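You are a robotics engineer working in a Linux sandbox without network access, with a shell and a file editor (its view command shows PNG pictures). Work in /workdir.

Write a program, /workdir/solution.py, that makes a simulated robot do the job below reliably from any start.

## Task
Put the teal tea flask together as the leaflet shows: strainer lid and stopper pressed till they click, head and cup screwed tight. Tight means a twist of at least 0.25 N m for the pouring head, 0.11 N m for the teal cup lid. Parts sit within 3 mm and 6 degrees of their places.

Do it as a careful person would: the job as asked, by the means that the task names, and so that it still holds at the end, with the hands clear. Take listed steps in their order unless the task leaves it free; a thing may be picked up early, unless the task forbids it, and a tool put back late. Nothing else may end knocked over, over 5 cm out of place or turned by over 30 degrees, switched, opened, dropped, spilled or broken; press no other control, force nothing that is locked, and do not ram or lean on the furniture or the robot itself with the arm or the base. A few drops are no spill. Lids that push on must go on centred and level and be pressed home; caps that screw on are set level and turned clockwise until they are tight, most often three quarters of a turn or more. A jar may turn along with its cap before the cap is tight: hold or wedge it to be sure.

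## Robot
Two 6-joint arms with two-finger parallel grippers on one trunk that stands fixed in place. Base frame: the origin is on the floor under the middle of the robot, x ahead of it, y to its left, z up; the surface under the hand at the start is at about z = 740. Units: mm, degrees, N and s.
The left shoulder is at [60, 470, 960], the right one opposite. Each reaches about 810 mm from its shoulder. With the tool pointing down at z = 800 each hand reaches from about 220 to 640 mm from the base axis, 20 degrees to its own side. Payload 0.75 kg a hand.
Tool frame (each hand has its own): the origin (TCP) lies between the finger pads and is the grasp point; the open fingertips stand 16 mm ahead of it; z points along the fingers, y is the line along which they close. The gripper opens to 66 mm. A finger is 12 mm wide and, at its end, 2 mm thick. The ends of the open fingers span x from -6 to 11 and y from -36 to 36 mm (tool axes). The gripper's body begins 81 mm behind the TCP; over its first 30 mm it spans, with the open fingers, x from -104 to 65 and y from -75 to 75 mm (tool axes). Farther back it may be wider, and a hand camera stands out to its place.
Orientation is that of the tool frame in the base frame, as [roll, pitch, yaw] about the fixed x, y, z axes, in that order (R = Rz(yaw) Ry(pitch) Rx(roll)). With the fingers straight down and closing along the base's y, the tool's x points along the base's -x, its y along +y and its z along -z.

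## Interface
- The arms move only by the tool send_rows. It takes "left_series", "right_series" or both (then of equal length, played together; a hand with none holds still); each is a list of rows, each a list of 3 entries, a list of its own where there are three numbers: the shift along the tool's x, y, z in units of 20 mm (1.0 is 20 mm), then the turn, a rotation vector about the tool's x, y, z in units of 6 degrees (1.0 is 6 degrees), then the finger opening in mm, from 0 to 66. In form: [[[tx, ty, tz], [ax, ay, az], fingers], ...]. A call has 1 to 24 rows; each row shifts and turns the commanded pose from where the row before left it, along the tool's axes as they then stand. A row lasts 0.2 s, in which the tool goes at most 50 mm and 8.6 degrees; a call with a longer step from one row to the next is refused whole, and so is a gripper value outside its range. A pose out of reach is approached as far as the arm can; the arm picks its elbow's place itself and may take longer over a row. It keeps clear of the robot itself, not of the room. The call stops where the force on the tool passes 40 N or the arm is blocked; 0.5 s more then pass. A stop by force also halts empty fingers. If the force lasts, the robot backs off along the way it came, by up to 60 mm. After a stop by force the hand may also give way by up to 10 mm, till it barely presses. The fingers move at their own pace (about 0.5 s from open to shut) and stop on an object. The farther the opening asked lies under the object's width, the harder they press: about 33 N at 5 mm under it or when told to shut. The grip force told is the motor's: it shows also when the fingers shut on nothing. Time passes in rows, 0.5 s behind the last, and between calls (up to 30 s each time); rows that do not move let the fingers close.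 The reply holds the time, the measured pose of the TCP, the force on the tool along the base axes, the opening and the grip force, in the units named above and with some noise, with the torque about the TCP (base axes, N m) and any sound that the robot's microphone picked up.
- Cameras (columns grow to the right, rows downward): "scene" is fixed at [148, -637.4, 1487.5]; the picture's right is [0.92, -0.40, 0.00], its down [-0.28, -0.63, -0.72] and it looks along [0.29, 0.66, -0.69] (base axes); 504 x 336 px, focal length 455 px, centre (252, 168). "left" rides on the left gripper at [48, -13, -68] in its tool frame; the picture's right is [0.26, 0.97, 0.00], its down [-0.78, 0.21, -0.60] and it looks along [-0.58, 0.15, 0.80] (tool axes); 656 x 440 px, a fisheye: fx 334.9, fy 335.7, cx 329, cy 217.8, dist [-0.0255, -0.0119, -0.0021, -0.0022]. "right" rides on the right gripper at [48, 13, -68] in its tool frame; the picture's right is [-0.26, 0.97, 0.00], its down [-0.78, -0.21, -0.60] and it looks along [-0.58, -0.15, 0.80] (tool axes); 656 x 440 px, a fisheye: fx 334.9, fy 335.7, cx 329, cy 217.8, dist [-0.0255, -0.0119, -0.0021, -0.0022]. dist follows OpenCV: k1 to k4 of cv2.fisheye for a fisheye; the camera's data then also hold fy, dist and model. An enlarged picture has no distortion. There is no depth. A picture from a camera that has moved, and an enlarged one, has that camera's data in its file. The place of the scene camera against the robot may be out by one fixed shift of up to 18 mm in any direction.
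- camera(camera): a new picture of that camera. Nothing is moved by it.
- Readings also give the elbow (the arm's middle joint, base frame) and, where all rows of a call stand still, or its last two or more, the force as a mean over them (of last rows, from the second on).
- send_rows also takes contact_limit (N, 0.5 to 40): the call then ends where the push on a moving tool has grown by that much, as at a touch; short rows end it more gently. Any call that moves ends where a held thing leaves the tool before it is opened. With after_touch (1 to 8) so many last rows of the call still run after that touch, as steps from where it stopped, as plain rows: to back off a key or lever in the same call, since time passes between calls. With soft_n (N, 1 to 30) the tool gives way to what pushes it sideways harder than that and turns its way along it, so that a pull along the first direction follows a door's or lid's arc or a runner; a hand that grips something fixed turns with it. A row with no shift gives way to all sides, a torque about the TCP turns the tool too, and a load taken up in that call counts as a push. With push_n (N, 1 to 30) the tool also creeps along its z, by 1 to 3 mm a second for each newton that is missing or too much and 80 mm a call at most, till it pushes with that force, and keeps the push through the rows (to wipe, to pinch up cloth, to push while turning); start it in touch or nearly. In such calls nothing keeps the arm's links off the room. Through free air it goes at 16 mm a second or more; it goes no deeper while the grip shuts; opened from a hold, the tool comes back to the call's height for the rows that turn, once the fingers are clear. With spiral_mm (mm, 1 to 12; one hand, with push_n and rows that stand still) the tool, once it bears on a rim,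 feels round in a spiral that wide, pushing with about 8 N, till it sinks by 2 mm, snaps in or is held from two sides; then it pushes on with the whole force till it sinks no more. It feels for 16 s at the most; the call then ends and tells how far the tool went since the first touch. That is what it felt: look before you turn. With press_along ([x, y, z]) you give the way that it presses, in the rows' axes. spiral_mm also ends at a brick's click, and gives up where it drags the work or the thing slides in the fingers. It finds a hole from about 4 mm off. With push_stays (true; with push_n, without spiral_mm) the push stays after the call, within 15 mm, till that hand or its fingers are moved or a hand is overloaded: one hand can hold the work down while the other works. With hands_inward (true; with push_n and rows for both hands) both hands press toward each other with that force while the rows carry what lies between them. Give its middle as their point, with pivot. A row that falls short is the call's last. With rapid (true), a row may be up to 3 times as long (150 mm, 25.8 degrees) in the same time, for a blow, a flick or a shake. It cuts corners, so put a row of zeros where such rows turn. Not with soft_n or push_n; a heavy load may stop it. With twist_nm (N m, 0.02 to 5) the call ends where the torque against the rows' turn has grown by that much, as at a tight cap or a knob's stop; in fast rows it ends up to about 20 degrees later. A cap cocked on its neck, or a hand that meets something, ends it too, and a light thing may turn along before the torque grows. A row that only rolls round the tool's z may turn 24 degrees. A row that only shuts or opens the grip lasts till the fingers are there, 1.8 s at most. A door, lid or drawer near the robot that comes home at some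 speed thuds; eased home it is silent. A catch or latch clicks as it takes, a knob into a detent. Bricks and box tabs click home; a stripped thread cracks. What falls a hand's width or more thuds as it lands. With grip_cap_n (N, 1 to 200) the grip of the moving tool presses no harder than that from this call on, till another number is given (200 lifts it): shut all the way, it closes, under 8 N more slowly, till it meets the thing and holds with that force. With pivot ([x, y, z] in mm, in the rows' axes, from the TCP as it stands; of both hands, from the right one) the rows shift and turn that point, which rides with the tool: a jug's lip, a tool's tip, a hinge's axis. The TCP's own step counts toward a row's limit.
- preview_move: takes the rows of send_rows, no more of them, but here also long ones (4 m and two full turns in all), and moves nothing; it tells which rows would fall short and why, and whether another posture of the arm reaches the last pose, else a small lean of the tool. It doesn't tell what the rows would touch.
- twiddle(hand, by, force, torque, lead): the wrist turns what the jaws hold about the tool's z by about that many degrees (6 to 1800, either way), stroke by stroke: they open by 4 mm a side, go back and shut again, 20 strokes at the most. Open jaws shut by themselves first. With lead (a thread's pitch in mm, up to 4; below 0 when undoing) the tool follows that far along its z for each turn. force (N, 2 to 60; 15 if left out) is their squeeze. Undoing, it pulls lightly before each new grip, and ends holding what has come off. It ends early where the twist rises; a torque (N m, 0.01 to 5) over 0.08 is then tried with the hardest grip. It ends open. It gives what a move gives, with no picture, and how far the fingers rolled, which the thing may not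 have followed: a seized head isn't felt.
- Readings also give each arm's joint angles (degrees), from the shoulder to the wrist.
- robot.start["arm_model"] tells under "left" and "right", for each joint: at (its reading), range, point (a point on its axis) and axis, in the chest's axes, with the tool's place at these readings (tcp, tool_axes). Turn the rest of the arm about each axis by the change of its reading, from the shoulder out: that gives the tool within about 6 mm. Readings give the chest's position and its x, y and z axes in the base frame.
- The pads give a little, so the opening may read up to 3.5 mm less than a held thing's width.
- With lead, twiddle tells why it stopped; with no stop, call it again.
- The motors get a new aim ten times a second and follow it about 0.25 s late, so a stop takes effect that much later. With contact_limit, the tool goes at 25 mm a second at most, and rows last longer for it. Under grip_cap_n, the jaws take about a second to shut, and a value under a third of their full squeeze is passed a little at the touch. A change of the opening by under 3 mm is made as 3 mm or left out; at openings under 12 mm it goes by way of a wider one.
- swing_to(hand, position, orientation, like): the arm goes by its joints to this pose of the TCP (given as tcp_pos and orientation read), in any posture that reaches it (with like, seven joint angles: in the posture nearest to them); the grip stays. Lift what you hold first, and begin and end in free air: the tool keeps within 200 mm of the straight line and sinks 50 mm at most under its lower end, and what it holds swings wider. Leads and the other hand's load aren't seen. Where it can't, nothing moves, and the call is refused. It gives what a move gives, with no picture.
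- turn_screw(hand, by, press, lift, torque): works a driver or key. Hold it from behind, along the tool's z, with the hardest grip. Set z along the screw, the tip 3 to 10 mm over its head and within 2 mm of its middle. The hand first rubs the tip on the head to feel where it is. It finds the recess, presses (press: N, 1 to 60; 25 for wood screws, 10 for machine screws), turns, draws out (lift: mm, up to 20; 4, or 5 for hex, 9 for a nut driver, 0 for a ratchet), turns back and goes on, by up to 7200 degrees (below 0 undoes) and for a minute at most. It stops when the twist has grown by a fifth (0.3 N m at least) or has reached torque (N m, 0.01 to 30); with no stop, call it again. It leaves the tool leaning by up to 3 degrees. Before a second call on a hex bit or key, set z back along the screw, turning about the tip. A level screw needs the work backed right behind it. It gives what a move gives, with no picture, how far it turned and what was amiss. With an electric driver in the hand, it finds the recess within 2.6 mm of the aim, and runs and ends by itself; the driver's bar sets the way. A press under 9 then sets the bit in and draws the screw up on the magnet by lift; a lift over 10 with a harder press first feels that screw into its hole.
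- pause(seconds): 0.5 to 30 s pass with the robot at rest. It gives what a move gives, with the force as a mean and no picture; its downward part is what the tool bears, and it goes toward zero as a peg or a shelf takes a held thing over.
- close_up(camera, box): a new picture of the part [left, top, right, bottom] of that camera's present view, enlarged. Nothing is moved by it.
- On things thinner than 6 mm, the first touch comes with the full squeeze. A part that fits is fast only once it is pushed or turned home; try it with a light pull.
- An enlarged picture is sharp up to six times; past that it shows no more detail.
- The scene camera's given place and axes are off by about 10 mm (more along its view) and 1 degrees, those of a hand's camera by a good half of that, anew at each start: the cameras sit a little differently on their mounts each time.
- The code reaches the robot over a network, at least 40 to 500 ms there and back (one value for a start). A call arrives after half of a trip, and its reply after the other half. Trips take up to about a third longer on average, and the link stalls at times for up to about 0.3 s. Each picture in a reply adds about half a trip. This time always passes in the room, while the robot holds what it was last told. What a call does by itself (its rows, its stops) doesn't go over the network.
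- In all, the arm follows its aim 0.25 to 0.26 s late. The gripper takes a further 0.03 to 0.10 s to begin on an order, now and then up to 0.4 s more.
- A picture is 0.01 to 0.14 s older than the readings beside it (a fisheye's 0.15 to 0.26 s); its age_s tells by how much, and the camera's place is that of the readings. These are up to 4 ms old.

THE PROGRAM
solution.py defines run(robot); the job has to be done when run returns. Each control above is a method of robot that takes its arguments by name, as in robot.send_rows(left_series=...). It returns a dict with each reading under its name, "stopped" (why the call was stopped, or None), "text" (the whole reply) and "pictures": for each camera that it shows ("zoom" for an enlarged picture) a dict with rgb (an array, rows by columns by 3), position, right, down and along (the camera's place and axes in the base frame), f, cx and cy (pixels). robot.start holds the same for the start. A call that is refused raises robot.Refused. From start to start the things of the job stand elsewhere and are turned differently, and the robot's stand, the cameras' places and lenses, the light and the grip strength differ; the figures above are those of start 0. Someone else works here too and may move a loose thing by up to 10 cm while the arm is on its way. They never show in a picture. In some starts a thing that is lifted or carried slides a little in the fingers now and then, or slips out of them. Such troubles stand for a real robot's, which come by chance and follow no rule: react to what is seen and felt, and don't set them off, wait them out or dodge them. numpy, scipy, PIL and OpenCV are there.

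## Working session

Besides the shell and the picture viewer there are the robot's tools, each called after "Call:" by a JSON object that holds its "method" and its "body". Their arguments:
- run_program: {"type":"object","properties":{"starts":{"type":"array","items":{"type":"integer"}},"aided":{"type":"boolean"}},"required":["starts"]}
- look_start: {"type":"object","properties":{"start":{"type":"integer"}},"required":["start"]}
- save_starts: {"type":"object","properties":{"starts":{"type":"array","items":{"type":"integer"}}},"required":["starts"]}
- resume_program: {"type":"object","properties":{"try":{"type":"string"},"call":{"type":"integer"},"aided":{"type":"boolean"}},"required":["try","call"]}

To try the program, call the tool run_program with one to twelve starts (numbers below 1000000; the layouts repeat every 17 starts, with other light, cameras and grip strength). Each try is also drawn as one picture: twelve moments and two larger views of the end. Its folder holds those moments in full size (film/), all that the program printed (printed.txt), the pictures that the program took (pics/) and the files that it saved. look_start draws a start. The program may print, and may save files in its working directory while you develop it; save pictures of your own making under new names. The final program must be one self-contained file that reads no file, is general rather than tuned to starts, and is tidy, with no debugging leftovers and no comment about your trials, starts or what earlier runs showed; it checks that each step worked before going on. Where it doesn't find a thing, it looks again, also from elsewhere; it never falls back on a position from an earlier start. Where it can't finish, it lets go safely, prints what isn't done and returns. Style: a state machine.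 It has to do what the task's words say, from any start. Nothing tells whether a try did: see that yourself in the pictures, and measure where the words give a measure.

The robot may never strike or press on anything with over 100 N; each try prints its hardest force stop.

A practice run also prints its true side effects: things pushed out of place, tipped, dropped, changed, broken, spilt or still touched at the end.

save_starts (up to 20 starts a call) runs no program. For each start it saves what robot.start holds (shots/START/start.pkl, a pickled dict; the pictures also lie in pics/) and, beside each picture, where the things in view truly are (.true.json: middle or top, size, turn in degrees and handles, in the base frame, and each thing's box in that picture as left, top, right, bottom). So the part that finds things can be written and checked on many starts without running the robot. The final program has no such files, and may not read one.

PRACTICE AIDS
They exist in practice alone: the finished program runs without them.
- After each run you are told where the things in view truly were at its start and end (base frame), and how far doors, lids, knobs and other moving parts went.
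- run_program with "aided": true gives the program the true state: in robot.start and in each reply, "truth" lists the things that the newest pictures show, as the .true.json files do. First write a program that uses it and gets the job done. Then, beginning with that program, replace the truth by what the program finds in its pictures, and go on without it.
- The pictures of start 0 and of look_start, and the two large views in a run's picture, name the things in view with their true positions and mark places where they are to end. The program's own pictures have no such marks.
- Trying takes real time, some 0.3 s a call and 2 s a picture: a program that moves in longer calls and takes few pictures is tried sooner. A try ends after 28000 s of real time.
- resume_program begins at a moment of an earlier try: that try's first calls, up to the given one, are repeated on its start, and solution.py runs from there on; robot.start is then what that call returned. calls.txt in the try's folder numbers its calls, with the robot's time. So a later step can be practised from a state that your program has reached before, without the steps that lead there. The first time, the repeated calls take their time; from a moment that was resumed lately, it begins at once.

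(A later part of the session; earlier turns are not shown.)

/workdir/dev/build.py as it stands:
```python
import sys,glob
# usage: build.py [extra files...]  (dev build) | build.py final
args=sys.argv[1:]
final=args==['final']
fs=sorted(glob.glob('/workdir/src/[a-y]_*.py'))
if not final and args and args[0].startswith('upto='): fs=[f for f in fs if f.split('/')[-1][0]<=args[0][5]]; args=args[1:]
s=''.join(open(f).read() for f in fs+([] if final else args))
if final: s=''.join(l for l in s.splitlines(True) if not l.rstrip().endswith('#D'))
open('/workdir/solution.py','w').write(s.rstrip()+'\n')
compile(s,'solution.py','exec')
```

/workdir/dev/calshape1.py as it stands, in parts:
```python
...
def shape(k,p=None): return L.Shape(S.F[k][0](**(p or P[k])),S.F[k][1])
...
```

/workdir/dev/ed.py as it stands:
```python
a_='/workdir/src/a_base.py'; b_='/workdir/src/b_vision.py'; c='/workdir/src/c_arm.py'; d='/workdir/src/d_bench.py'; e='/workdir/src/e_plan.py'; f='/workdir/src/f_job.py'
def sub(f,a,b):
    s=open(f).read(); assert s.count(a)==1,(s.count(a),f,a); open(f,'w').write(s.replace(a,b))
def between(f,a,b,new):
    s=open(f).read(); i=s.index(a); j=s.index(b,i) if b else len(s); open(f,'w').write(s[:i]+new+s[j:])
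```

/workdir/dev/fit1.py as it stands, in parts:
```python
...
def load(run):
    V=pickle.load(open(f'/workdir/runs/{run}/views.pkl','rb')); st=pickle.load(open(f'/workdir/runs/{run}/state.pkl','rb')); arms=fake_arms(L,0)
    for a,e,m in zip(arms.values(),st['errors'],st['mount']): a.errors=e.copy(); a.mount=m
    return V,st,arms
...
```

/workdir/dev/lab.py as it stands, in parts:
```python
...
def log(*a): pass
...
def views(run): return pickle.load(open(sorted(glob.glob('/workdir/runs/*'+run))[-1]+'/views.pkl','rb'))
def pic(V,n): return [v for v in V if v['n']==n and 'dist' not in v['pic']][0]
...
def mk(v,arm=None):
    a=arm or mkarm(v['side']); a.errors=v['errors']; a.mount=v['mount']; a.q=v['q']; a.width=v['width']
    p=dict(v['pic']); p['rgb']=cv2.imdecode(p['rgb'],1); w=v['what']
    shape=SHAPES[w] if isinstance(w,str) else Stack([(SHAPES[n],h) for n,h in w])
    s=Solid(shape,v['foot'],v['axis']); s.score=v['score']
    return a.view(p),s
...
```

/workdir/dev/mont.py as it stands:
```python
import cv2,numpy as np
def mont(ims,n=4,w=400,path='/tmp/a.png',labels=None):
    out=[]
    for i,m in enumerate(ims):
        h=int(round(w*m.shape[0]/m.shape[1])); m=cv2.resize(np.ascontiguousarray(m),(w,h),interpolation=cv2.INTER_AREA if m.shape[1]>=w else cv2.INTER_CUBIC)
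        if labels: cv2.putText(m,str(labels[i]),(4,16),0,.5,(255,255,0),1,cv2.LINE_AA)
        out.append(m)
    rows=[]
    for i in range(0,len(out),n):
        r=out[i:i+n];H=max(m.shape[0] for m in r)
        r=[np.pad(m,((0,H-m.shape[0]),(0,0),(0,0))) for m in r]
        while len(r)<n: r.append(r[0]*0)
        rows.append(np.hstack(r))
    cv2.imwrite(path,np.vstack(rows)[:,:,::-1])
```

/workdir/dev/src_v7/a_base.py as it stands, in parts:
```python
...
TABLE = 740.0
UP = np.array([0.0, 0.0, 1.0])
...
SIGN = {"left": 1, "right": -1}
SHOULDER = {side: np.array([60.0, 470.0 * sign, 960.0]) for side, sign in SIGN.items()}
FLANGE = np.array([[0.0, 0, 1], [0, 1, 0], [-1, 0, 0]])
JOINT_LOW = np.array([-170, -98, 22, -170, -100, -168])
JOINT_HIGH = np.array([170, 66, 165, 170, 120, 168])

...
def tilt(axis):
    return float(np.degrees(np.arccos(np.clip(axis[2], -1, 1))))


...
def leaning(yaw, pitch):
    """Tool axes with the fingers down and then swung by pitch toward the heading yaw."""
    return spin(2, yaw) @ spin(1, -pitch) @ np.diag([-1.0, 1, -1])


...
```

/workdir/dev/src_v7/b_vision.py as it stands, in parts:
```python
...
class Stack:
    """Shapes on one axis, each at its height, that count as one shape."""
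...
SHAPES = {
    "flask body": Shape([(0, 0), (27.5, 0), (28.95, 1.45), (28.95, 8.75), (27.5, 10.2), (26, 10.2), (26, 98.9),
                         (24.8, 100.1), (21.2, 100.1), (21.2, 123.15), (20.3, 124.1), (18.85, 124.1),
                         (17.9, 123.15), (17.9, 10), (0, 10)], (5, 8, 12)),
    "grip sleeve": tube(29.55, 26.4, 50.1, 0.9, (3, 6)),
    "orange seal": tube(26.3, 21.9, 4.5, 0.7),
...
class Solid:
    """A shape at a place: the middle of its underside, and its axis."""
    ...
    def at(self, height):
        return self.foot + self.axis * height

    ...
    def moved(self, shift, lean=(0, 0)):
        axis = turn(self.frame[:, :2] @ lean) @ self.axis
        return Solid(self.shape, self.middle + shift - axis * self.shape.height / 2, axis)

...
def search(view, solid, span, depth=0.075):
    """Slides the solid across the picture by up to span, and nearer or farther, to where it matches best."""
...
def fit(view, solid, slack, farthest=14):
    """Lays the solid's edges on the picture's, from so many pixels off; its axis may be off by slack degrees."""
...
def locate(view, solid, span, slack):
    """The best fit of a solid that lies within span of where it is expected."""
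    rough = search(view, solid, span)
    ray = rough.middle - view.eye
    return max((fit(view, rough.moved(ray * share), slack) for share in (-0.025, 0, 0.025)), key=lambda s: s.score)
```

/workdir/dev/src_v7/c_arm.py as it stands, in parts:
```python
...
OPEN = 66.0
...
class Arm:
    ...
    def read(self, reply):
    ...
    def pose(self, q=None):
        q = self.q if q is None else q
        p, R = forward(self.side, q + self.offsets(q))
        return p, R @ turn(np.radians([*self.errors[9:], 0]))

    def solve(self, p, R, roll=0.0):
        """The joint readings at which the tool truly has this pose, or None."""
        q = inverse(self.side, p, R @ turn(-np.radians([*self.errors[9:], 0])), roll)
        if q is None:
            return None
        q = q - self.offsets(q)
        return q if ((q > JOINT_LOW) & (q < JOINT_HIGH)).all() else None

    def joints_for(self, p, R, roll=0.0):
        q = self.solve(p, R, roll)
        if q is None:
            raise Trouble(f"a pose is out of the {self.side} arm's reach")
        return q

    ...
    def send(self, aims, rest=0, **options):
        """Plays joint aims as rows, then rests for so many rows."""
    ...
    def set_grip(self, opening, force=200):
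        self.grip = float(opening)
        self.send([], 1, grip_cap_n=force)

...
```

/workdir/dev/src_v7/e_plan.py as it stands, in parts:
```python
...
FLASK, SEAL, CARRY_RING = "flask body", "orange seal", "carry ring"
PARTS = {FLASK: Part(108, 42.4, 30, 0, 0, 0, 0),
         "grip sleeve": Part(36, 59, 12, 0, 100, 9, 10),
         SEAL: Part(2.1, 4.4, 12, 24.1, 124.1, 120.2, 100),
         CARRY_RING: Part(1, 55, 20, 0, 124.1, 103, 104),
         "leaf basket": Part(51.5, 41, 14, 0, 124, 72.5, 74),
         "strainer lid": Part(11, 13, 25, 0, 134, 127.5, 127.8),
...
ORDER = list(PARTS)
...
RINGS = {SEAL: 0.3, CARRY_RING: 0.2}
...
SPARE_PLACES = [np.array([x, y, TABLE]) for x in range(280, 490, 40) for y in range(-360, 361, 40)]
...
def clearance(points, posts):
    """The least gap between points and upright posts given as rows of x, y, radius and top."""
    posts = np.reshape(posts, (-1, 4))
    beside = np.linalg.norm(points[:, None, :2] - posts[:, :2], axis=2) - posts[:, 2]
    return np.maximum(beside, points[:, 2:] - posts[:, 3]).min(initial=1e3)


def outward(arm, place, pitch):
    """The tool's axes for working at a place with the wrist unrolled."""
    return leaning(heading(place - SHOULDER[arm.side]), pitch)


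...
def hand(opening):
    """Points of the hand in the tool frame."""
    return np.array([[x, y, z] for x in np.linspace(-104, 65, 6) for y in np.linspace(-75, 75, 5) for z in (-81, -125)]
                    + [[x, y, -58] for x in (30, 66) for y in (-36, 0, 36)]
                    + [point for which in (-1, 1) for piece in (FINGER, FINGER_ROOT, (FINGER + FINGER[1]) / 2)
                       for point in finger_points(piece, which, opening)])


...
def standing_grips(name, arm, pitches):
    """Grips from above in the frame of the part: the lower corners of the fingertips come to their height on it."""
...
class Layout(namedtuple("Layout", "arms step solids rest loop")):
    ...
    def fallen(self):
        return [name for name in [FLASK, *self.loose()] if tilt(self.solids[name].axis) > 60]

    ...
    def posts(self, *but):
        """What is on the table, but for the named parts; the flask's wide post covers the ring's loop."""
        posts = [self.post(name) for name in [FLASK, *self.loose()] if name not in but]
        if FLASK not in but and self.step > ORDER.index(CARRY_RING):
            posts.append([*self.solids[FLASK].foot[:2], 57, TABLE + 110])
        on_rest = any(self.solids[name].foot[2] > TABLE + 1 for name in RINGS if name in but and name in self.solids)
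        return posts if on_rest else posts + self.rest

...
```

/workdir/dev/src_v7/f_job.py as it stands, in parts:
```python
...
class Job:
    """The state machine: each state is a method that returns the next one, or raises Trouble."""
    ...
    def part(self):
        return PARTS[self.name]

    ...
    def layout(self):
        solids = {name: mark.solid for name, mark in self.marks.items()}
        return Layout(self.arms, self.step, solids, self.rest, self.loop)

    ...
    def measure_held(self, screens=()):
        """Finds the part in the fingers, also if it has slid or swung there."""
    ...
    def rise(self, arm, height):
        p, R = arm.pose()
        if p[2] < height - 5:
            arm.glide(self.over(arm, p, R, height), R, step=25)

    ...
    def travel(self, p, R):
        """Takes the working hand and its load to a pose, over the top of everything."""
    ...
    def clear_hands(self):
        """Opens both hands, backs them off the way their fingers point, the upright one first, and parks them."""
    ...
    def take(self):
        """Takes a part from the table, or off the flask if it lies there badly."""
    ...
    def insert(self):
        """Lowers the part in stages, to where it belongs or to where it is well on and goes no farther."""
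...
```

View /tmp/a.png

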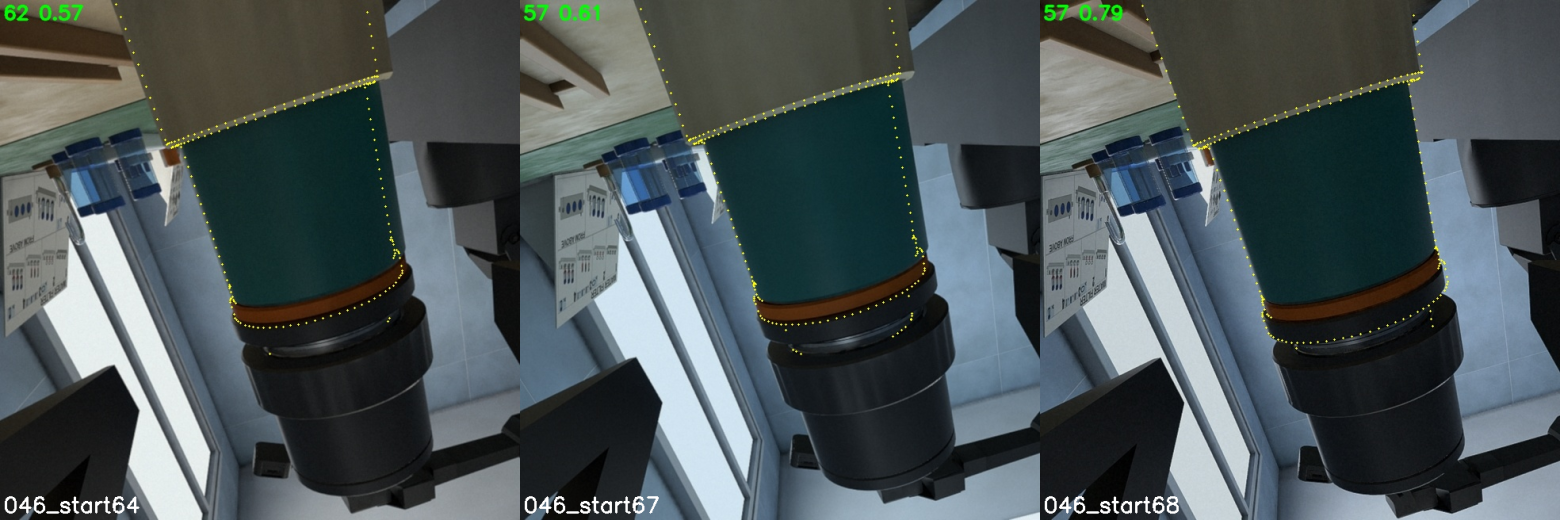

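```bash
cd /workdir; cat > dev/hold1.py <<'EOF'
import sys,re; sys.path.insert(0,'/workdir/dev')
from lab import *
from multiprocessing import Pool
def one(d):
    L=open(d+'/log.txt').read().splitlines(); V=pickle.load(open(d+'/views.pkl','rb')); out=[]
    for i,l in enumerate(L):
        if 'holder sees' in l:
            n=int(re.search(r'pic (\d+)',L[i-1]).group(1)); off=np.array(re.search(r'\[(.*?)\]',l).group(1).split(),float)
            view,s=mk(pic(V,n)); step=pic(V,n)['step']; exp=Solid(s.shape,s.foot-off); part=PARTS[ORDER[step]]
            top=Solid(SHAPES[ORDER[step]],exp.at(part.seat+5.7)); fingers=view.screens
            view.screens=fingers+[top]
            a=locate(view,exp,10,1); b=fit(view,exp,1); c=max((fit(view,search(view,exp.moved((exp.middle-view.eye)*k),10,0),1) for k in (-.06,-.03,0,.03,.06)),key=lambda s:s.score)
            view.screens=fingers
            whole=Solid(Stack(s.shape.members+[(top.shape,part.seat+5.7)]),exp.foot); e=locate(view,whole,10,1)
            out.append(d[-8:]+' '+' | '.join('%s %.2f'%((x.foot-exp.foot).round(1),x.score) for x in (a,b,c,e)))
    return out
with Pool(8) as P:
    for o in P.map(one,sorted(glob.glob('/workdir/runs/046_*'))): print('\n'.join(o))
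EOF
nproc; python3 dev/hold1.py
```

```text
2
_start63 [ 0.5  0.5 -0.9] 0.78 | [ 0.5  0.5 -0.9] 0.78 | [ 0.5  0.5 -0.9] 0.78 | [ 0.   1.4 -1.1] 0.77
_start63 [ 0.4  0.6 -1. ] 0.83 | [ 0.4  0.6 -1. ] 0.83 | [ 0.4  0.6 -1. ] 0.83 | [ 0.1  1.9 -1.5] 0.71
_start64 [-0.2 10.6 -1.6] 0.58 | [-0.8 -3.2 -1.1] 0.64 | [-0.8 -3.2 -1.1] 0.64 | [-0.8 -3.5 -1.1] 0.66
_start64 [-0.6  9.3 -1.3] 0.61 | [-1.5 -3.7 -0.7] 0.69 | [-1.5 -3.5 -0.7] 0.69 | [-1.4 -3.9 -0.7] 0.68
_start64 [ 0.3 -2.1 -1.6] 0.72 | [ 0.3 -2.1 -1.6] 0.72 | [ 0.3 -2.1 -1.6] 0.72 | [-0.1 -1.7 -1.8] 0.72
_start65 [ 3.8 -3.6 -2.3] 0.72 | [ 1.5  0.1 -2. ] 0.59 | [ 3.8 -3.6 -2.3] 0.72 | [ 4.2 -3.  -2.2] 0.68
_start65 [ 2.9 -3.4 -2.1] 0.68 | [ 3.2 -3.5 -2. ] 0.67 | [ 3.2 -3.4 -2. ] 0.68 | [ 2.8 -3.6 -2.3] 0.70
_start66 [ 0.9 -0.9 -1.5] 0.73 | [ 0.9 -0.9 -1.5] 0.73 | [ 0.9 -0.9 -1.5] 0.73 | [ 0.9 -1.1 -1.6] 0.80
_start66 [ 0.6  0.2 -1.3] 0.80 | [ 0.6  0.2 -1.3] 0.80 | [ 0.6  0.4 -1.3] 0.80 | [ 0.6 -0.9 -1.6] 0.78
_start67 [ 0.7 10.1 -1.6] 0.60 | [-0.7 -1.7 -0.6] 0.70 | [-0.7 -1.7 -0.6] 0.71 | [-0.6 -1.6 -0.6] 0.70
_start67 [ 0.2 -2.  -0.8] 0.74 | [ 0.2 -2.  -0.8] 0.74 | [ 0.3 -2.  -0.8] 0.74 | [-0.1 -1.4 -1. ] 0.71
_start68 [ 1.7 -1.5 -1.9] 0.79 | [ 1.7 -1.5 -1.9] 0.79 | [ 1.6 -1.6 -1.9] 0.80 | [ 1.8 -1.8 -1.9] 0.81
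_start68 [ 1.9 -1.4 -2.2] 0.84 | [ 1.9 -1.4 -2.2] 0.84 | [ 1.9 -1.4 -2.2] 0.84 | [ 2.1 -2.7 -2.6] 0.80
_start69 [-2.  -1.4  0.6] 0.74 | [-2.  -1.4  0.6] 0.74 | [-2.  -1.4  0.6] 0.74 | [-2.  -1.7  0.7] 0.78
_start69 [-1.9 -1.4  0.9] 0.84 | [-1.9 -1.4  0.9] 0.84 | [-1.9 -1.4  0.9] 0.84 | [-1.9 -1.6  0.7] 0.77
_start70 [ 2.4 -0.4 -1.7] 0.76 | [ 2.4 -0.3 -1.7] 0.75 | [ 2.4 -0.4 -1.7] 0.75 | [ 2.7 -1.3 -1.9] 0.73
_start70 [ 2.1 -0.3 -0.5] 0.85 | [ 2.1 -0.3 -0.5] 0.85 | [ 2.1 -0.3 -0.5] 0.85 | [ 2.5 -1.9 -0.9] 0.80
_start71 [ 0.1 -0.6 -0.8] 0.81 | [ 0.1 -0.6 -0.8] 0.81 | [ 0.  -0.8 -0.7] 0.82 | [ 0.4  0.2 -1. ] 0.81
_start71 [ 0.9 -0.1 -0.4] 0.76 | [ 0.9 -0.1 -0.4] 0.76 | [ 0.9 -0.1 -0.4] 0.76 | [1.2 1.2 0.4] 0.71
_start72 [ 2.6  3.9 -2.3] 0.70 | [ 3.1  3.5 -1.5] 0.63 | [ 2.8  3.5 -2.4] 0.70 | [ 3.2  4.8 -2.1] 0.70
_start72 [1.  4.  0.3] 0.74 | [1.  4.  0.3] 0.74 | [1.  4.  0.3] 0.75 | [ 0.5  2.9 -0.1] 0.74
_start73 [ 1.2 -0.5 -0.2] 0.78 | [ 1.2 -0.5 -0.2] 0.78 | [ 1.2 -0.5 -0.2] 0.78 | [ 1.5 -1.9 -0.5] 0.81
_start73 [0.6 0.3 0.3] 0.82 | [0.6 0.3 0.3] 0.82 | [0.6 0.3 0.3] 0.82 | [0.6 1.5 1. ] 0.82
_start74 [-0.4 -1.6  0.3] 0.68 | [-0.4 -1.6  0.3] 0.68 | [-0.4 -1.6  0.3] 0.68 | [-1.  -0.3  1.3] 0.75
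_start74 [-0.4 -0.7  0.6] 0.80 | [-0.4 -0.7  0.6] 0.80 | [-0.4 -0.7  0.6] 0.80 | [-0.4 -0.8  1. ] 0.79
```

```bash
cd /workdir; cat > dev/t65.py <<'EOF'
import sys; sys.path.insert(0,'/workdir/dev')
from lab import *
V=views('046_start65')
for n in (23,24):
    v=pic(V,n); view,s=mk(v); a=view.arm; print(n,s.foot,s.axis,s.score,a.q,a.pose()[0])
R=leaning(-100,18)
g=[g for g in standing_grips(CARRY_RING,a,[18])][0]
for dz in (0,5,10,20): print(a.solve(s.at(1)-R@g.point-dz*R[:,2],R))
EOF
python3 dev/t65.py
```

```text
23 [522.75  53.18 750.87] [ 0.01 -0.01  1.  ] 0.9291044776119403 [-36.24  56.81  43.34 -13.01  71.4   71.6 ] [527.88  79.08 833.1 ]
24 [525.65  53.72 751.65] [ 0. -0.  1.] 0.8980769230769231 [-38.03  64.43  37.25 -13.01  70.3   70.3 ] [526.14  59.99 786.51]
None
None
[-38.13  65.34  36.71 -13.04  69.81  70.23]
[-37.86  63.93  37.68 -13.03  70.3   70.36]
```

```bash
cd /workdir; python3 -c "
import pickle; s=pickle.load(open('shots/0/start.pkl','rb')); m=s['arm_model']['left']
print([j['range'] for j in (m['joints'] if isinstance(m,dict) and 'joints' in m else m)])"
```

```text
Traceback (most recent call last):
  File "<string>", line 3, in <module>
    print([j['range'] for j in (m['joints'] if isinstance(m,dict) and 'joints' in m else m)])
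           ~^^^^^^^^^
TypeError: string indices must be integers, not 'str'
```

```bash
cd /workdir; python3 -c "
import pickle; s=pickle.load(open('shots/0/start.pkl','rb')); m=s['arm_model']['left']
print(m.keys()); print(m['range'] if 'range' in m else m)" | cut -c1-900
```

```text
dict_keys(['at', 'range', 'point', 'axis', 'slides', 'tcp', 'tool_axes'])
[[-175.0, 175.0], [-104.0, 70.0], [0.0, 0.0], [2.0, 178.0], [-175.0, 175.0], [-105.0, 126.0], [-175.0, 175.0]]
```

```bash
cd /workdir
python3 - <<'EOF'
import sys; sys.path.insert(0,'/workdir/dev')
from ed import *
sub(b_,'''    return max((fit(view, rough.moved(ray * share), slack) for share in (-0.025, 0, 0.025)), key=lambda s: s.score)
''','''    guesses = [rough.moved(ray * share) for share in (-0.025, 0, 0.025)] + [search(view, solid, span, 0)]
    return max((fit(view, guess, slack) for guess in guesses), key=lambda found: found.score)
''')
sub(a_,'''JOINT_LOW = np.array([-170, -98, 22, -170, -100, -168])
JOINT_HIGH = np.array([170, 66, 165, 170, 120, 168])''','''JOINT_LOW = np.array([-172, -101, 18, -172, -103, -172])
JOINT_HIGH = np.array([172, 69, 169, 172, 124, 172])''')
sub(c,'''    def solve(self, p, R, roll=0.0):
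        """The joint readings at which the tool truly has this pose, or None."""''','''    def solve(self, p, R, roll=0.0, margin=4):
        """The joint readings at which the tool truly has this pose, or None if they come so near their limits."""''')
sub(c,"((q > JOINT_LOW) & (q < JOINT_HIGH)).all()","((q > JOINT_LOW + margin) & (q < JOINT_HIGH - margin)).all()")
sub(c,"        q = self.solve(p, R, roll)\n","        q = self.solve(p, R, roll, 0)\n")
EOF
python3 dev/plan1.py 2>&1 | tail -18 | cut -c1-200
cat > dev/expR.py <<'EOF'
def HACK(job,state):
    rng=np.random.default_rng(int(abs(job.robot.start["left_tcp_pos"][0]*10)))
    plan=Job.plan; done=[]
    def drops(self):
        nxt=plan(self)
        if done: return nxt
        done.append(1)
        names=[["red stopper","pouring head"],["strainer lid","cup lid"],["red stopper","leaf basket"],["strainer lid","grip sleeve"],["carry ring","red stopper"]][rng.integers(5)]
        for k,name in enumerate(names):
            self.errand=name
            try:
                self.take(); arm=self.arm; self.measure_held()
                lay=self.layout(); posts=lay.posts(name)+self.rest+[[*self.station[:2],45,TABLE]]+[[*p[:2],40,TABLE] for p in done[1:]]
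                spots=[s for s in SPARE_PLACES if s[1]*SIGN[arm.side]>-50 and 350<s[0] and 380<np.linalg.norm((s-SHOULDER[arm.side])[:2])<560]
                place=max(spots,key=lambda s:clearance(s[None],posts)); done.append(place)
                pitch=self.pitch+(30 if name in RINGS else rng.uniform(75,115)); pitch=min(pitch,112)
                R=outward(arm,place,pitch); low=(hand(OPEN)@R[2]).min()
                p=place+(12-low)*UP-R@self.held.middle*[1,1,0]; p[2]=max(p[2],TABLE+45)
                self.travel(p,R); log("DROP",name,place,"tilt",tilt(R@self.held.axis),"height",p[2]-TABLE)
                arm.set_grip(OPEN); arm.send([],5); self.held=None; self.rise(arm,985)
            except Trouble as t: log("drop failed",t)
            self.clear_hands(); self.errand=None
        self.doubtful.update(names); log("== rescue")
        return self.survey
    drops.__name__="plan"
    Job.plan=drops
    arr=Job.arrange
    def arrange(self):
        nxt=arr(self)
        if not self.layout().fallen(): log("== done"); return self.finish
        return nxt
    Job.arrange=arrange
EOF
python3 dev/build.py dev/devlog.py dev/expR.py
```

```text
 0 [337.  57.] [280.  20.] rate 11 | body l/0(0,w42)->[280.  20.] t0(0) | l60/0 l30/0 l57/0 r40/27 l57/0 r29/0 [r30] r96/0 r22/0 [r30] 27s
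 1 [510.  53.] [280. -40.] rate -7 | body l/18(18,w42)->[280. -40.] t0(18) | l68/18 l42/0 l72/0 l23/0 l47/0 r141/0 [r35] l72/36 r24/0 [r35] 37s
 2 [510.  61.] [280.  80.] rate -16 | body l/18(18,w42)->[280.  80.] t0(18) | l23/9 l42/0 l81/0 r25/18 l57/0 l41/18 [r30] r66/9 r267/18 [r30] 32s
 3 [503. -98.] [280.  20.] rate -11 | body r/9(9,w42)->[280.  20.] t0(9) | l22/0 l42/0 l89/0 r23/0 l52/0 l30/9 [l35] r25/27 r97/0 [r30] 33s
 4 [322.  65.] [322.  65.] rate -3 | | l22/0 l42/0 l79/0 l46/27 l84/0 r27/18 [r20] r53/36 r243/18 [r20] 25s
 5 [ 528. -294.] [280.  20.] rate -14 | body r/0(0,w42)->[280.  20.] t0(0) | r73/0 l22/0 l33/0 r89/0 l37/18 l29/0 [r35] r41/0 r89/0 [r30] 21s
 6 [456.  87.] [280.  60.] rate -16 | body l/0(0,w42)->[280.  60.] t0(0) | r42/9 l42/0 l91/0 r19/9 l74/18 l35/0 [r30] r24/27 r178/18 [r30] 30s
 7 [ 547. -208.] [280. -40.] rate -40 | lid l/0(0,w58)->[320. 320.] t0(0) body r/0(0,w42)->[280. -40.] t0(0) | l56/18 l23/0 l22/0 l22/0 r32/27 l30/0 [l30] r39/0 l105/9 [l30] 59s
 8 [389.  59.] [330. -20.] rate -2 | body l/0(0,w42)->[330. -20.] t0(0) | l31/36 l42/0 l89/0 r42/18 l23/18 r38/0 [l20] r92/18 r87/0 [l20] 29s
 9 [453. -16.] [280. -40.] rate -41 | lid l/9(9,w58)->[360. 360.] t0(9) body r/9(9,w42)->[280. -40.] t0(9) | l38/0 l43/0 l58/0 r148/27 l22/0 r123/0 [l30] l32/18 l96/9 [l30] 55s
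10 [ 420. -101.] [280.  80.] rate -17 | body r/9(9,w42)->[280.  80.] t0(9) | r48/27 l36/0 l44/0 l74/18 l18/0 l14/0 [r30] l29/0 r316/18 [r30] 41s
11 [481.  32.] [330.   0.] rate -34 | stopper l/0(0,w30)->[360. 240.] t0(0) body l/18(18,w42)->[330.   0.] t0(18) | l70/0 l42/0 l127/0 l40/27 l26/0 r23/0 [r20] l47/0 l70/0 [l20] 59s
12 [353. 187.] [330.   0.] rate 11 | body l/0(0,w42)->[330.   0.] t0(0) | l71/18 l24/0 l50/0 l38/0 l52/0 l24/0 [l20] l43/18 r24/9 [l20] 35s
13 [494.  -5.] [280.  20.] rate -42 | head l/-9(9,w49)->[440. 360.] t0(9) body l/27(27,w42)->[280.  20.] t0(27) | l62/0 l25/0 l62/0 r62/0 r84/0 l59/0 [r30] r124/18 r133/0 [r30] 42s
14 [ 415. -114.] [305.   0.] rate -58 | body r/0(0,w42)->[305.   0.] t0(0) | l26/0 r24/0 r47/36 l34/18 l30/27 r36/0 [l25] r15/27 r76/18 [l25] 39s
15 [586. 243.] [280. 100.] rate -3 | body l/9(9,w42)->[280. 100.] t0(9) | l62/9 l42/0 l139/0 l23/0 r35/18 l78/27 [r25] l29/9 r162/18 [r30] 31s
16 [519. -43.] [280.  20.] rate -3 | body r/18(18,w42)->[280.  20.] t0(18) | l36/18 l22/0 l48/0 r24/0 l59/0 r53/0 [r30] r34/0 r192/18 [r30] 32s
```

Call:
{"method": "run_program", "body": {"starts": [100,101,102,103,104,105,106,107,108,109]}}

```text
start 100: the program ran to its end; ended at 325 s after 149 calls; force stops 0; side effects: none; picture: runs/047_start100/film.png
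truly, at the start (base frame, mm): teal flask body middle [586.0, 243.0, 802.0], turned -124.0 degrees; grip sleeve middle [528.0, 370.0, 765.0], turned -32.0 degrees; orange seal middle [426.0, 259.0, 754.0], turned -83.0 degrees; carry ring middle [414.0, 358.0, 755.0], turned 97.0 degrees; leaf basket middle [423.0, 49.0, 770.0], turned -106.0 degrees; strainer lid middle [510.0, -110.0, 750.0], turned 51.0 degrees; pouring head middle [562.0, 48.0, 764.0], turned -49.0 degrees; red stopper middle [395.0, -28.0, 749.0], turned 38.0 degrees; teal cup lid middle [384.0, -192.0, 765.0], turned 48.0 degrees; ring rest middle [420.0, 314.0, 746.0], turned -83.0 degrees
truly, at the end (base frame, mm): teal flask body middle [586.0, 243.0, 802.0], turned -124.0 degrees; grip sleeve middle [609.0, 69.0, 769.0], turned -138.0 degrees; orange seal middle [426.0, 259.0, 754.0], turned -83.0 degrees; carry ring middle [414.0, 358.0, 755.0], turned 97.0 degrees; leaf basket middle [423.0, 49.0, 770.0], turned -106.0 degrees; strainer lid middle [512.0, -350.0, 750.0], turned -15.0 degrees; pouring head middle [571.0, 26.0, 764.0], turned -59.0 degrees; red stopper middle [395.0, -28.0, 749.0], turned 38.0 degrees; teal cup lid middle [384.0, -192.0, 765.0], turned 48.0 degrees; ring rest middle [420.0, 314.0, 746.0], turned -83.0 degrees; leaflet middle [755.0, -48.0, 873.0], turned -101.0 degrees
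Trouble: the left arm can't rise there
Trouble: the left arm can't rise there
Trouble: the left arm can't rise there
Trouble: the left arm can't rise there
Trouble: the left arm can't rise there
Trouble: the left arm can't rise there
Trouble: the left arm can't rise there
Trouble: the left arm can't rise there
Trouble: the left arm can't rise there
Trouble: the left arm can't rise there
Trouble: the left arm can't rise there
Not done: grip sleeve, orange seal, carry ring, leaf basket, strainer lid, pouring head, red stopper, cup lid

start 101: the program ran to its end; ended at 211 s after 106 calls; force stops 0; side effects: none; picture: runs/047_start101/film.png
truly, at the start (base frame, mm): teal flask body middle [519.0, -43.0, 802.0], turned 46.0 degrees; grip sleeve middle [561.0, 106.0, 765.0], turned 14.0 degrees; orange seal middle [387.0, 126.0, 754.0], turned -98.0 degrees; carry ring middle [401.0, 225.0, 755.0], turned 82.0 degrees; leaf basket middle [333.0, -93.0, 770.0], turned -116.0 degrees; strainer lid middle [531.0, 198.0, 750.0], turned 35.0 degrees; pouring head middle [382.0, -180.0, 764.0], turned -92.0 degrees; red stopper middle [406.0, -88.0, 749.0], turned 75.0 degrees; teal cup lid middle [586.0, -194.0, 765.0], turned 7.0 degrees; ring rest middle [395.0, 181.0, 746.0], turned -98.0 degrees; leaflet middle [762.0, -114.0, 873.0], turned -88.0 degrees
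truly, at the end (base frame, mm): teal flask body middle [519.0, -43.0, 802.0], turned 46.0 degrees; grip sleeve middle [561.0, 106.0, 765.0], turned 14.0 degrees; orange seal middle [387.0, 126.0, 754.0], turned -98.0 degrees; carry ring middle [401.0, 225.0, 755.0], turned 82.0 degrees; leaf basket middle [333.0, -93.0, 770.0], turned -116.0 degrees; strainer lid middle [485.0, 348.0, 750.0], turned 135.0 degrees; pouring head middle [382.0, -180.0, 764.0], turned -92.0 degrees; red stopper middle [406.0, -88.0, 749.0], turned 75.0 degrees; teal cup lid middle [586.0, -194.0, 765.0], turned 7.0 degrees; ring rest middle [395.0, 181.0, 746.0], turned -98.0 degrees
Trouble: the left arm can't rise there
Trouble: the left arm can't rise there
Trouble: the left arm can't rise there
Trouble: the left arm can't rise there
Trouble: the left arm can't rise there
Trouble: the left arm can't rise there
Trouble: the left arm can't rise there
Trouble: the left arm can't rise there
Trouble: the left arm can't rise there
Trouble: the left arm can't rise there
Trouble: the left arm can't rise there
Not done: grip sleeve, orange seal, carry ring, leaf basket, strainer lid, pouring head, red stopper, cup lid

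start 102: the program ran to its end; ended at 304 s after 110 calls; force stops 0; side effects: none; picture: runs/047_start102/film.png
truly, at the start (base frame, mm): teal flask body middle [337.0, 57.0, 802.0], turned -6.0 degrees; grip sleeve middle [463.0, 205.0, 765.0], turned 173.0 degrees; orange seal middle [350.0, 140.0, 754.0], turned -88.0 degrees; carry ring middle [347.0, 240.0, 755.0], turned 92.0 degrees; leaf basket middle [549.0, -13.0, 770.0], turned 101.0 degrees; strainer lid middle [515.0, 114.0, 750.0], turned -171.0 degrees; pouring head middle [443.0, -157.0, 764.0], turned 158.0 degrees; red stopper middle [493.0, -246.0, 749.0], turned -60.0 degrees; teal cup lid middle [417.0, -57.0, 765.0], turned 156.0 degrees; ring rest middle [348.0, 195.0, 746.0], turned -88.0 degrees
truly, at the end (base frame, mm): teal flask body middle [337.0, 57.0, 802.0], turned -6.0 degrees; grip sleeve middle [415.0, 276.0, 765.0], turned -61.0 degrees; orange seal middle [350.0, 140.0, 754.0], turned -88.0 degrees; carry ring middle [347.0, 240.0, 755.0], turned 92.0 degrees; leaf basket middle [549.0, -13.0, 770.0], turned 101.0 degrees; strainer lid middle [501.0, 356.0, 750.0], turned -101.0 degrees; pouring head middle [443.0, -157.0, 764.0], turned 158.0 degrees; teal cup lid middle [417.0, -57.0, 765.0], turned 156.0 degrees; ring rest middle [348.0, 195.0, 746.0], turned -88.0 degrees
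Not done: grip sleeve, orange seal, carry ring, leaf basket, strainer lid, pouring head, red stopper, cup lid

start 103: the program ran to its end; ended at 386 s after 130 calls; force stops 0; side effects: none; picture: runs/047_start103/film.png
truly, at the start (base frame, mm): teal flask body middle [510.0, 53.0, 802.0], turned -151.0 degrees; grip sleeve middle [674.0, 278.0, 765.0], turned -86.0 degrees; orange seal middle [397.0, 184.0, 754.0], turned -80.0 degrees; carry ring middle [379.0, 282.0, 755.0], turned 100.0 degrees; leaf basket middle [312.0, 57.0, 770.0], turned -158.0 degrees; strainer lid middle [512.0, 210.0, 750.0], turned 61.0 degrees; pouring head middle [373.0, -350.0, 764.0], turned 13.0 degrees; red stopper middle [595.0, 52.0, 749.0], turned -175.0 degrees; teal cup lid middle [440.0, -73.0, 765.0], turned -167.0 degrees; ring rest middle [387.0, 238.0, 746.0], turned -80.0 degrees
truly, at the end (base frame, mm): teal flask body middle [510.0, 53.0, 802.0], turned -151.0 degrees; grip sleeve middle [674.0, 278.0, 765.0], turned -86.0 degrees; orange seal middle [397.0, 184.0, 754.0], turned -80.0 degrees; carry ring middle [476.0, 366.0, 743.0], turned 146.0 degrees; leaf basket middle [312.0, 57.0, 770.0], turned -158.0 degrees; strainer lid middle [512.0, 210.0, 750.0], turned 61.0 degrees; pouring head middle [373.0, -350.0, 764.0], turned 13.0 degrees; red stopper middle [595.0, 52.0, 749.0], turned -175.0 degrees; teal cup lid middle [440.0, -73.0, 765.0], turned -167.0 degrees; ring rest middle [387.0, 238.0, 746.0], turned -80.0 degrees
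Not done: grip sleeve, orange seal, carry ring, leaf basket, strainer lid, pouring head, red stopper, cup lid

start 104: the program ran to its end; ended at 447 s after 176 calls; force stops 0; side effects: none; picture: runs/047_start104/film.png
truly, at the start (base frame, mm): teal flask body middle [510.0, 61.0, 802.0], turned -147.0 degrees; grip sleeve middle [322.0, 182.0, 765.0], turned 143.0 degrees; orange seal middle [438.0, 259.0, 754.0], turned -117.0 degrees; carry ring middle [483.0, 348.0, 755.0], turned 63.0 degrees; leaf basket middle [322.0, 11.0, 770.0], turned 3.0 degrees; strainer lid middle [540.0, 177.0, 750.0], turned -4.0 degrees; pouring head middle [458.0, -31.0, 764.0], turned 18.0 degrees; red stopper middle [365.0, -222.0, 749.0], turned 147.0 degrees; teal cup lid middle [531.0, -253.0, 765.0], turned -44.0 degrees; ring rest middle [463.0, 308.0, 746.0], turned -117.0 degrees
truly, at the end (base frame, mm): teal flask body middle [510.0, 61.0, 802.0], turned -147.0 degrees; grip sleeve middle [322.0, 182.0, 765.0], turned 143.0 degrees; orange seal middle [438.0, 259.0, 754.0], turned -117.0 degrees; carry ring middle [483.0, 348.0, 755.0], turned 63.0 degrees; leaf basket middle [433.0, -363.0, 770.0], turned 33.0 degrees; strainer lid middle [540.0, 177.0, 750.0], turned -4.0 degrees; pouring head middle [458.0, -31.0, 764.0], turned 18.0 degrees; red stopper middle [294.0, -259.0, 749.0], turned 159.0 degrees; teal cup lid middle [531.0, -253.0, 765.0], turned -44.0 degrees; ring rest middle [463.0, 308.0, 746.0], turned -117.0 degrees
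Trouble: the right arm can't rise there
Trouble: the right arm can't rise there
Trouble: the right arm can't rise there
Trouble: the right arm can't rise there
Trouble: the right arm can't rise there
Trouble: the right arm can't rise there
Trouble: the right arm can't rise there
Trouble: the right arm can't rise there
Trouble: the right arm can't rise there
Trouble: the right arm can't rise there
Trouble: the right arm can't rise there
Not done: grip sleeve, orange seal, carry ring, leaf basket, strainer lid, pouring head, red stopper, cup lid

start 105: the program ran to its end; ended at 248 s after 120 calls; force stops 0; side effects: none; picture: runs/047_start105/film.png
truly, at the start (base frame, mm): teal flask body middle [503.0, -98.0, 802.0], turned 137.0 degrees; grip sleeve middle [306.0, 143.0, 765.0], turned 79.0 degrees; orange seal middle [505.0, 257.0, 754.0], turned -72.0 degrees; carry ring middle [474.0, 352.0, 755.0], turned 108.0 degrees; leaf basket middle [378.0, -97.0, 770.0], turned 15.0 degrees; strainer lid middle [424.0, 143.0, 750.0], turned 48.0 degrees; pouring head middle [470.0, 34.0, 764.0], turned 165.0 degrees; red stopper middle [382.0, -12.0, 749.0], turned 107.0 degrees; teal cup lid middle [405.0, -174.0, 765.0], turned -23.0 degrees; ring rest middle [488.0, 310.0, 746.0], turned -72.0 degrees
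truly, at the end (base frame, mm): teal flask body middle [503.0, -98.0, 802.0], turned 137.0 degrees; grip sleeve middle [306.0, 143.0, 765.0], turned 79.0 degrees; orange seal middle [505.0, 257.0, 754.0], turned -72.0 degrees; carry ring middle [474.0, 352.0, 755.0], turned 108.0 degrees; leaf basket middle [522.0, -213.0, 759.0], turned -55.0 degrees; strainer lid middle [424.0, 143.0, 750.0], turned 48.0 degrees; pouring head middle [470.0, 34.0, 764.0], turned 165.0 degrees; red stopper middle [338.0, -59.0, 749.0], turned 169.0 degrees; teal cup lid middle [405.0, -174.0, 765.0], turned -23.0 degrees; ring rest middle [488.0, 310.0, 746.0], turned -72.0 degrees
Trouble: the right arm can't rise there
Trouble: the right arm can't rise there
Trouble: the right arm can't rise there
Trouble: the right arm can't rise there
Trouble: the right arm can't rise there
Trouble: the right arm can't rise there
Trouble: the right arm can't rise there
Trouble: the right arm can't rise there
Trouble: the right arm can't rise there
Not done: grip sleeve, orange seal, carry ring, leaf basket, strainer lid, pouring head, red stopper, cup lid

start 106: the program ran to its end; ended at 293 s after 98 calls; force stops 0; side effects: none; picture: runs/047_start106/film.png
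truly, at the start (base frame, mm): teal flask body middle [322.0, 65.0, 802.0], turned -32.0 degrees; grip sleeve middle [441.0, 128.0, 765.0], turned 5.0 degrees; orange seal middle [478.0, 230.0, 754.0], turned -89.0 degrees; carry ring middle [477.0, 329.0, 755.0], turned 91.0 degrees; leaf basket middle [563.0, 31.0, 770.0], turned -64.0 degrees; strainer lid middle [358.0, 439.0, 750.0], turned -22.0 degrees; pouring head middle [378.0, -49.0, 764.0], turned -18.0 degrees; red stopper middle [558.0, -73.0, 749.0], turned 132.0 degrees; teal cup lid middle [459.0, -284.0, 765.0], turned -71.0 degrees; ring rest middle [478.0, 285.0, 746.0], turned -89.0 degrees
truly, at the end (base frame, mm): teal flask body middle [322.0, 65.0, 802.0], turned -32.0 degrees; grip sleeve middle [536.0, -15.0, 765.0], turned 10.0 degrees; orange seal middle [478.0, 230.0, 754.0], turned -89.0 degrees; carry ring middle [477.0, 329.0, 755.0], turned 91.0 degrees; leaf basket middle [563.0, 31.0, 770.0], turned -64.0 degrees; strainer lid middle [299.0, 409.0, 750.0], turned -8.0 degrees; pouring head middle [378.0, -49.0, 764.0], turned -18.0 degrees; red stopper middle [558.0, -73.0, 749.0], turned 132.0 degrees; teal cup lid middle [459.0, -284.0, 765.0], turned -71.0 degrees; ring rest middle [478.0, 285.0, 746.0], turned -89.0 degrees
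Not done: grip sleeve, orange seal, carry ring, leaf basket, strainer lid, pouring head, red stopper, cup lid

start 107: the program ran to its end; ended at 399 s after 161 calls; force stops 0; side effects: none; picture: runs/047_start107/film.png
truly, at the start (base frame, mm): teal flask body middle [528.0, -294.0, 802.0], turned 85.0 degrees; grip sleeve middle [431.0, -78.0, 765.0], turned 158.0 degrees; orange seal middle [339.0, 118.0, 754.0], turned -81.0 degrees; carry ring middle [323.0, 217.0, 755.0], turned 99.0 degrees; leaf basket middle [566.0, -179.0, 770.0], turned -111.0 degrees; strainer lid middle [591.0, 164.0, 750.0], turned -112.0 degrees; pouring head middle [443.0, 76.0, 764.0], turned 31.0 degrees; red stopper middle [446.0, -270.0, 749.0], turned -58.0 degrees; teal cup lid middle [313.0, -236.0, 765.0], turned 22.0 degrees; ring rest middle [330.0, 173.0, 746.0], turned -81.0 degrees
truly, at the end (base frame, mm): teal flask body middle [528.0, -294.0, 802.0], turned 85.0 degrees; grip sleeve middle [431.0, -78.0, 765.0], turned 158.0 degrees; orange seal middle [339.0, 118.0, 754.0], turned -81.0 degrees; carry ring middle [323.0, 217.0, 755.0], turned 99.0 degrees; leaf basket middle [351.0, -359.0, 770.0], turned 67.0 degrees; strainer lid middle [591.0, 164.0, 750.0], turned -112.0 degrees; pouring head middle [443.0, 76.0, 764.0], turned 31.0 degrees; red stopper middle [413.0, -214.0, 749.0], turned 66.0 degrees; teal cup lid middle [309.0, -236.0, 765.0], turned 23.0 degrees; ring rest middle [330.0, 173.0, 746.0], turned -81.0 degrees
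Not done: grip sleeve, orange seal, carry ring, leaf basket, strainer lid, pouring head, red stopper, cup lid

start 108: the program ran to its end; ended at 265 s after 105 calls; force stops 0; side effects: none; picture: runs/047_start108/film.png
truly, at the start (base frame, mm): teal flask body middle [456.0, 87.0, 802.0], turned 6.0 degrees; grip sleeve middle [455.0, -52.0, 765.0], turned 169.0 degrees; orange seal middle [521.0, 309.0, 754.0], turned -92.0 degrees; carry ring middle [524.0, 409.0, 755.0], turned 88.0 degrees; leaf basket middle [327.0, -11.0, 770.0], turned -3.0 degrees; strainer lid middle [588.0, 111.0, 750.0], turned -174.0 degrees; pouring head middle [383.0, 191.0, 764.0], turned 151.0 degrees; red stopper middle [543.0, -41.0, 749.0], turned 9.0 degrees; teal cup lid middle [563.0, -159.0, 765.0], turned -152.0 degrees; ring rest middle [523.0, 364.0, 746.0], turned -92.0 degrees
truly, at the end (base frame, mm): teal flask body middle [456.0, 87.0, 802.0], turned 6.0 degrees; grip sleeve middle [455.0, -52.0, 765.0], turned 169.0 degrees; orange seal middle [521.0, 309.0, 754.0], turned -92.0 degrees; carry ring middle [524.0, 409.0, 755.0], turned 88.0 degrees; leaf basket middle [327.0, -11.0, 770.0], turned -3.0 degrees; strainer lid middle [588.0, 111.0, 750.0], turned -174.0 degrees; pouring head middle [384.0, 190.0, 764.0], turned 151.0 degrees; red stopper middle [524.0, -334.0, 749.0], turned 17.0 degrees; teal cup lid middle [563.0, -159.0, 765.0], turned -152.0 degrees; ring rest middle [523.0, 364.0, 746.0], turned -92.0 degrees
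Not done: grip sleeve, orange seal, carry ring, leaf basket, strainer lid, pouring head, red stopper, cup lid

start 109: the program ran to its end; ended at 216 s after 105 calls; force stops 0; side effects: none; picture: runs/047_start109/film.png
truly, at the start (base frame, mm): teal flask body middle [547.0, -208.0, 802.0], turned 63.0 degrees; grip sleeve middle [556.0, 148.0, 765.0], turned 6.0 degrees; orange seal middle [440.0, 121.0, 754.0], turned -88.0 degrees; carry ring middle [437.0, 220.0, 755.0], turned 92.0 degrees; leaf basket middle [408.0, 25.0, 770.0], turned 85.0 degrees; strainer lid middle [531.0, 14.0, 750.0], turned -149.0 degrees; pouring head middle [334.0, 147.0, 764.0], turned 107.0 degrees; red stopper middle [471.0, -63.0, 749.0], turned 100.0 degrees; teal cup lid middle [250.0, -17.0, 765.0], turned -164.0 degrees; ring rest middle [438.0, 176.0, 746.0], turned -88.0 degrees
truly, at the end (base frame, mm): teal flask body middle [547.0, -208.0, 802.0], turned 63.0 degrees; grip sleeve middle [556.0, 148.0, 765.0], turned 6.0 degrees; orange seal middle [440.0, 121.0, 754.0], turned -88.0 degrees; carry ring middle [437.0, 220.0, 755.0], turned 92.0 degrees; leaf basket middle [408.0, 25.0, 770.0], turned 85.0 degrees; strainer lid middle [531.0, 14.0, 750.0], turned -149.0 degrees; pouring head middle [334.0, 147.0, 764.0], turned 107.0 degrees; red stopper middle [523.0, -334.0, 749.0], turned 75.0 degrees; teal cup lid middle [250.0, -17.0, 765.0], turned -164.0 degrees; ring rest middle [438.0, 176.0, 746.0], turned -88.0 degrees
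Trouble: the right arm can't rise there
Trouble: the right arm can't rise there
Trouble: the right arm can't rise there
Trouble: the right arm can't rise there
Trouble: the right arm can't rise there
Trouble: the right arm can't rise there
Trouble: the right arm can't rise there
Trouble: the right arm can't rise there
Trouble: the right arm can't rise there
Trouble: the right arm can't rise there
Trouble: the right arm can't rise there
Not done: grip sleeve, orange seal, carry ring, leaf basket, strainer lid, pouring head, red stopper, cup lid
```

```bash
cd /workdir; for d in runs/047_start10[0-9]; do echo "## $d"; sed -n '/station/,$p' $d/log.txt | grep -E "DROP|drop fail|survey \{|grip |landing|STOP|HEARD|==" | sed -E "s/'[a-z ]+': \([0-9]+, [-0-9.]+, [-0-9.]+\),? ?//g" | cut -c1-150; done
```

```text
## runs/047_start100
 324    grip strainer lid right score 28 yaw 80 pitch 0 errand [ 0.  0. -1.] 13
 406 DROP strainer lid [ 480. -360.  740.] tilt 76.44 height 62.84
 422    grip grip sleeve left score 27 yaw -0 pitch 9 errand [ 0.16  0.   -0.99] 59
 433    note grip sleeve score 0.94 [-0.19  0.18  0.4  -0.56 -0.47] [529.6  367.75 740.56] 0.53
 473 drop failed a pose is out of the left arm's reach
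 475    HEARD thud
## runs/047_start101
 267    grip strainer lid left score 27 yaw -90 pitch 0 errand [ 0.  0. -1.] 13
 334 drop failed a pose is out of the left arm's reach
 335    HEARD thud
## runs/047_start102
 225    grip strainer lid left score 28 yaw -80 pitch 0 errand [ 0.  0. -1.] 13
 298 DROP strainer lid [480. 360. 740.] tilt 77.99 height 63.87
 305    grip grip sleeve left score 29 yaw -40 pitch 0 errand [ 0.  0. -1.] 59
 312    note grip sleeve score 0.88 [-0.02 -0.32 -0.11  0.38  0.45] [464.53 203.41 739.8 ] 0.41
 345 DROP grip sleeve [480. 240. 740.] tilt 75.31 height 60.93
 354 == rescue
 691 survey {}
 798 == done
## runs/047_start103
 336    grip carry ring left score 28 yaw -60 pitch 0 errand [ 0.  0. -1.] 55
 402 DROP carry ring [480. 360. 740.] tilt 30.01 height 45.0
 411 drop failed no hand has room to take the red stopper
 411 == rescue
 681 survey {'carry ring': (3, 486.0, 359.0, 10, 180), }
 938 survey {}
 975 == done
## runs/047_start104
 297    grip red stopper right score 30 yaw 30 pitch 0 errand [ 0.  0. -1.] 30
 365 DROP red stopper [ 360. -200.  740.] tilt 82.85 height 70.48
 378    grip leaf basket right score 30 yaw 60 pitch 0 errand [ 0.  0. -1.] 41
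 404    STOP right stopped in row 7 (right hand): the held thing left the tool; the commanded pose is now the measured one [-0.5 -1.2  0.7] 10.9
 404 drop failed the right arm was stopped in row 7 (right hand): the held thing left the tool; the commanded pose is now the measured one
 415 == rescue
 593 survey {'leaf basket': (2, 369.0, -22.0, 86, -37)}
 741    grip leaf basket right score 3 yaw -26 pitch 65 errand [-0.04  0.55 -0.83] 41
 811    landing leaf basket [ 440. -360.  740.] tool [ 0.83  0.24 -0.5 ] part [0.09 0.01 1.  ]
 868 == done
## runs/047_start105
 308    grip red stopper right score 29 yaw 50 pitch 0 errand [ 0.  0. -1.] 30
 353 drop failed the right arm can't rise there
 355    HEARD thud
 362    grip leaf basket right score 29 yaw 50 pitch 0 errand [ 0.  0. -1.] 41
 413 drop failed a pose is out of the right arm's reach
 415    HEARD thud
## runs/047_start106
 254    grip strainer lid left score 29 yaw -10 pitch 0 errand [ 0.  0. -1.] 13
 289 drop failed a part isn't where it was last seen
 294    grip grip sleeve left score 29 yaw -50 pitch 0 errand [ 0.  0. -1.] 59
 300    note grip sleeve score 0.83 [ 0.05 -0.58 -0.58 -0.18 -0.45] [438.64 123.84 736.46] 0.44
 331 DROP grip sleeve [440.  80. 740.] tilt 107.32 height 111.18
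 333    HEARD thud
 341 == rescue
 667 survey {}
 784 == done
## runs/047_start107
 262    grip red stopper right score 15 yaw 150 pitch -18 errand [ 0.27 -0.15 -0.95] 30
 310 DROP red stopper [ 440. -200.  740.] tilt 114.16 height 89.26
 324    grip leaf basket right score 22 yaw 150 pitch -9 errand [ 0.14 -0.08 -0.99] 41
 380 DROP leaf basket [ 440. -360.  740.] tilt 82.23 height 58.42
 391 == rescue
 545 survey {'leaf basket': (1, 417.0, -367.0, 85, -163)}
 744 survey {'leaf basket': (2, 417.0, -366.0, 86, -163)}
 791    grip leaf basket right score 22 yaw 11 pitch -45 errand [ 0.6   0.27 -0.75] 41
 852    landing leaf basket [ 360. -360.  740.] tool [-0.54  0.45 -0.71] part [ 0. -0.  1.]
 896 == done
## runs/047_start108
 292    grip red stopper right score 17 yaw -170 pitch -18 errand [ 0.3   0.05 -0.95] 30
 357 DROP red stopper [ 440. -360.  740.] tilt 92.8 height 60.26
 369    grip pouring head left score 27 yaw 30 pitch 0 errand [ 0.  0. -1.] 49.8
 399 drop failed the left arm can't rise there
 401    HEARD thud
 406 == rescue
 639 survey {}
 777 == done
## runs/047_start109
 307    grip red stopper right score 30 yaw 40 pitch 0 errand [ 0.  0. -1.] 30
 378 drop failed a pose is out of the right arm's reach
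 380    HEARD thud
```

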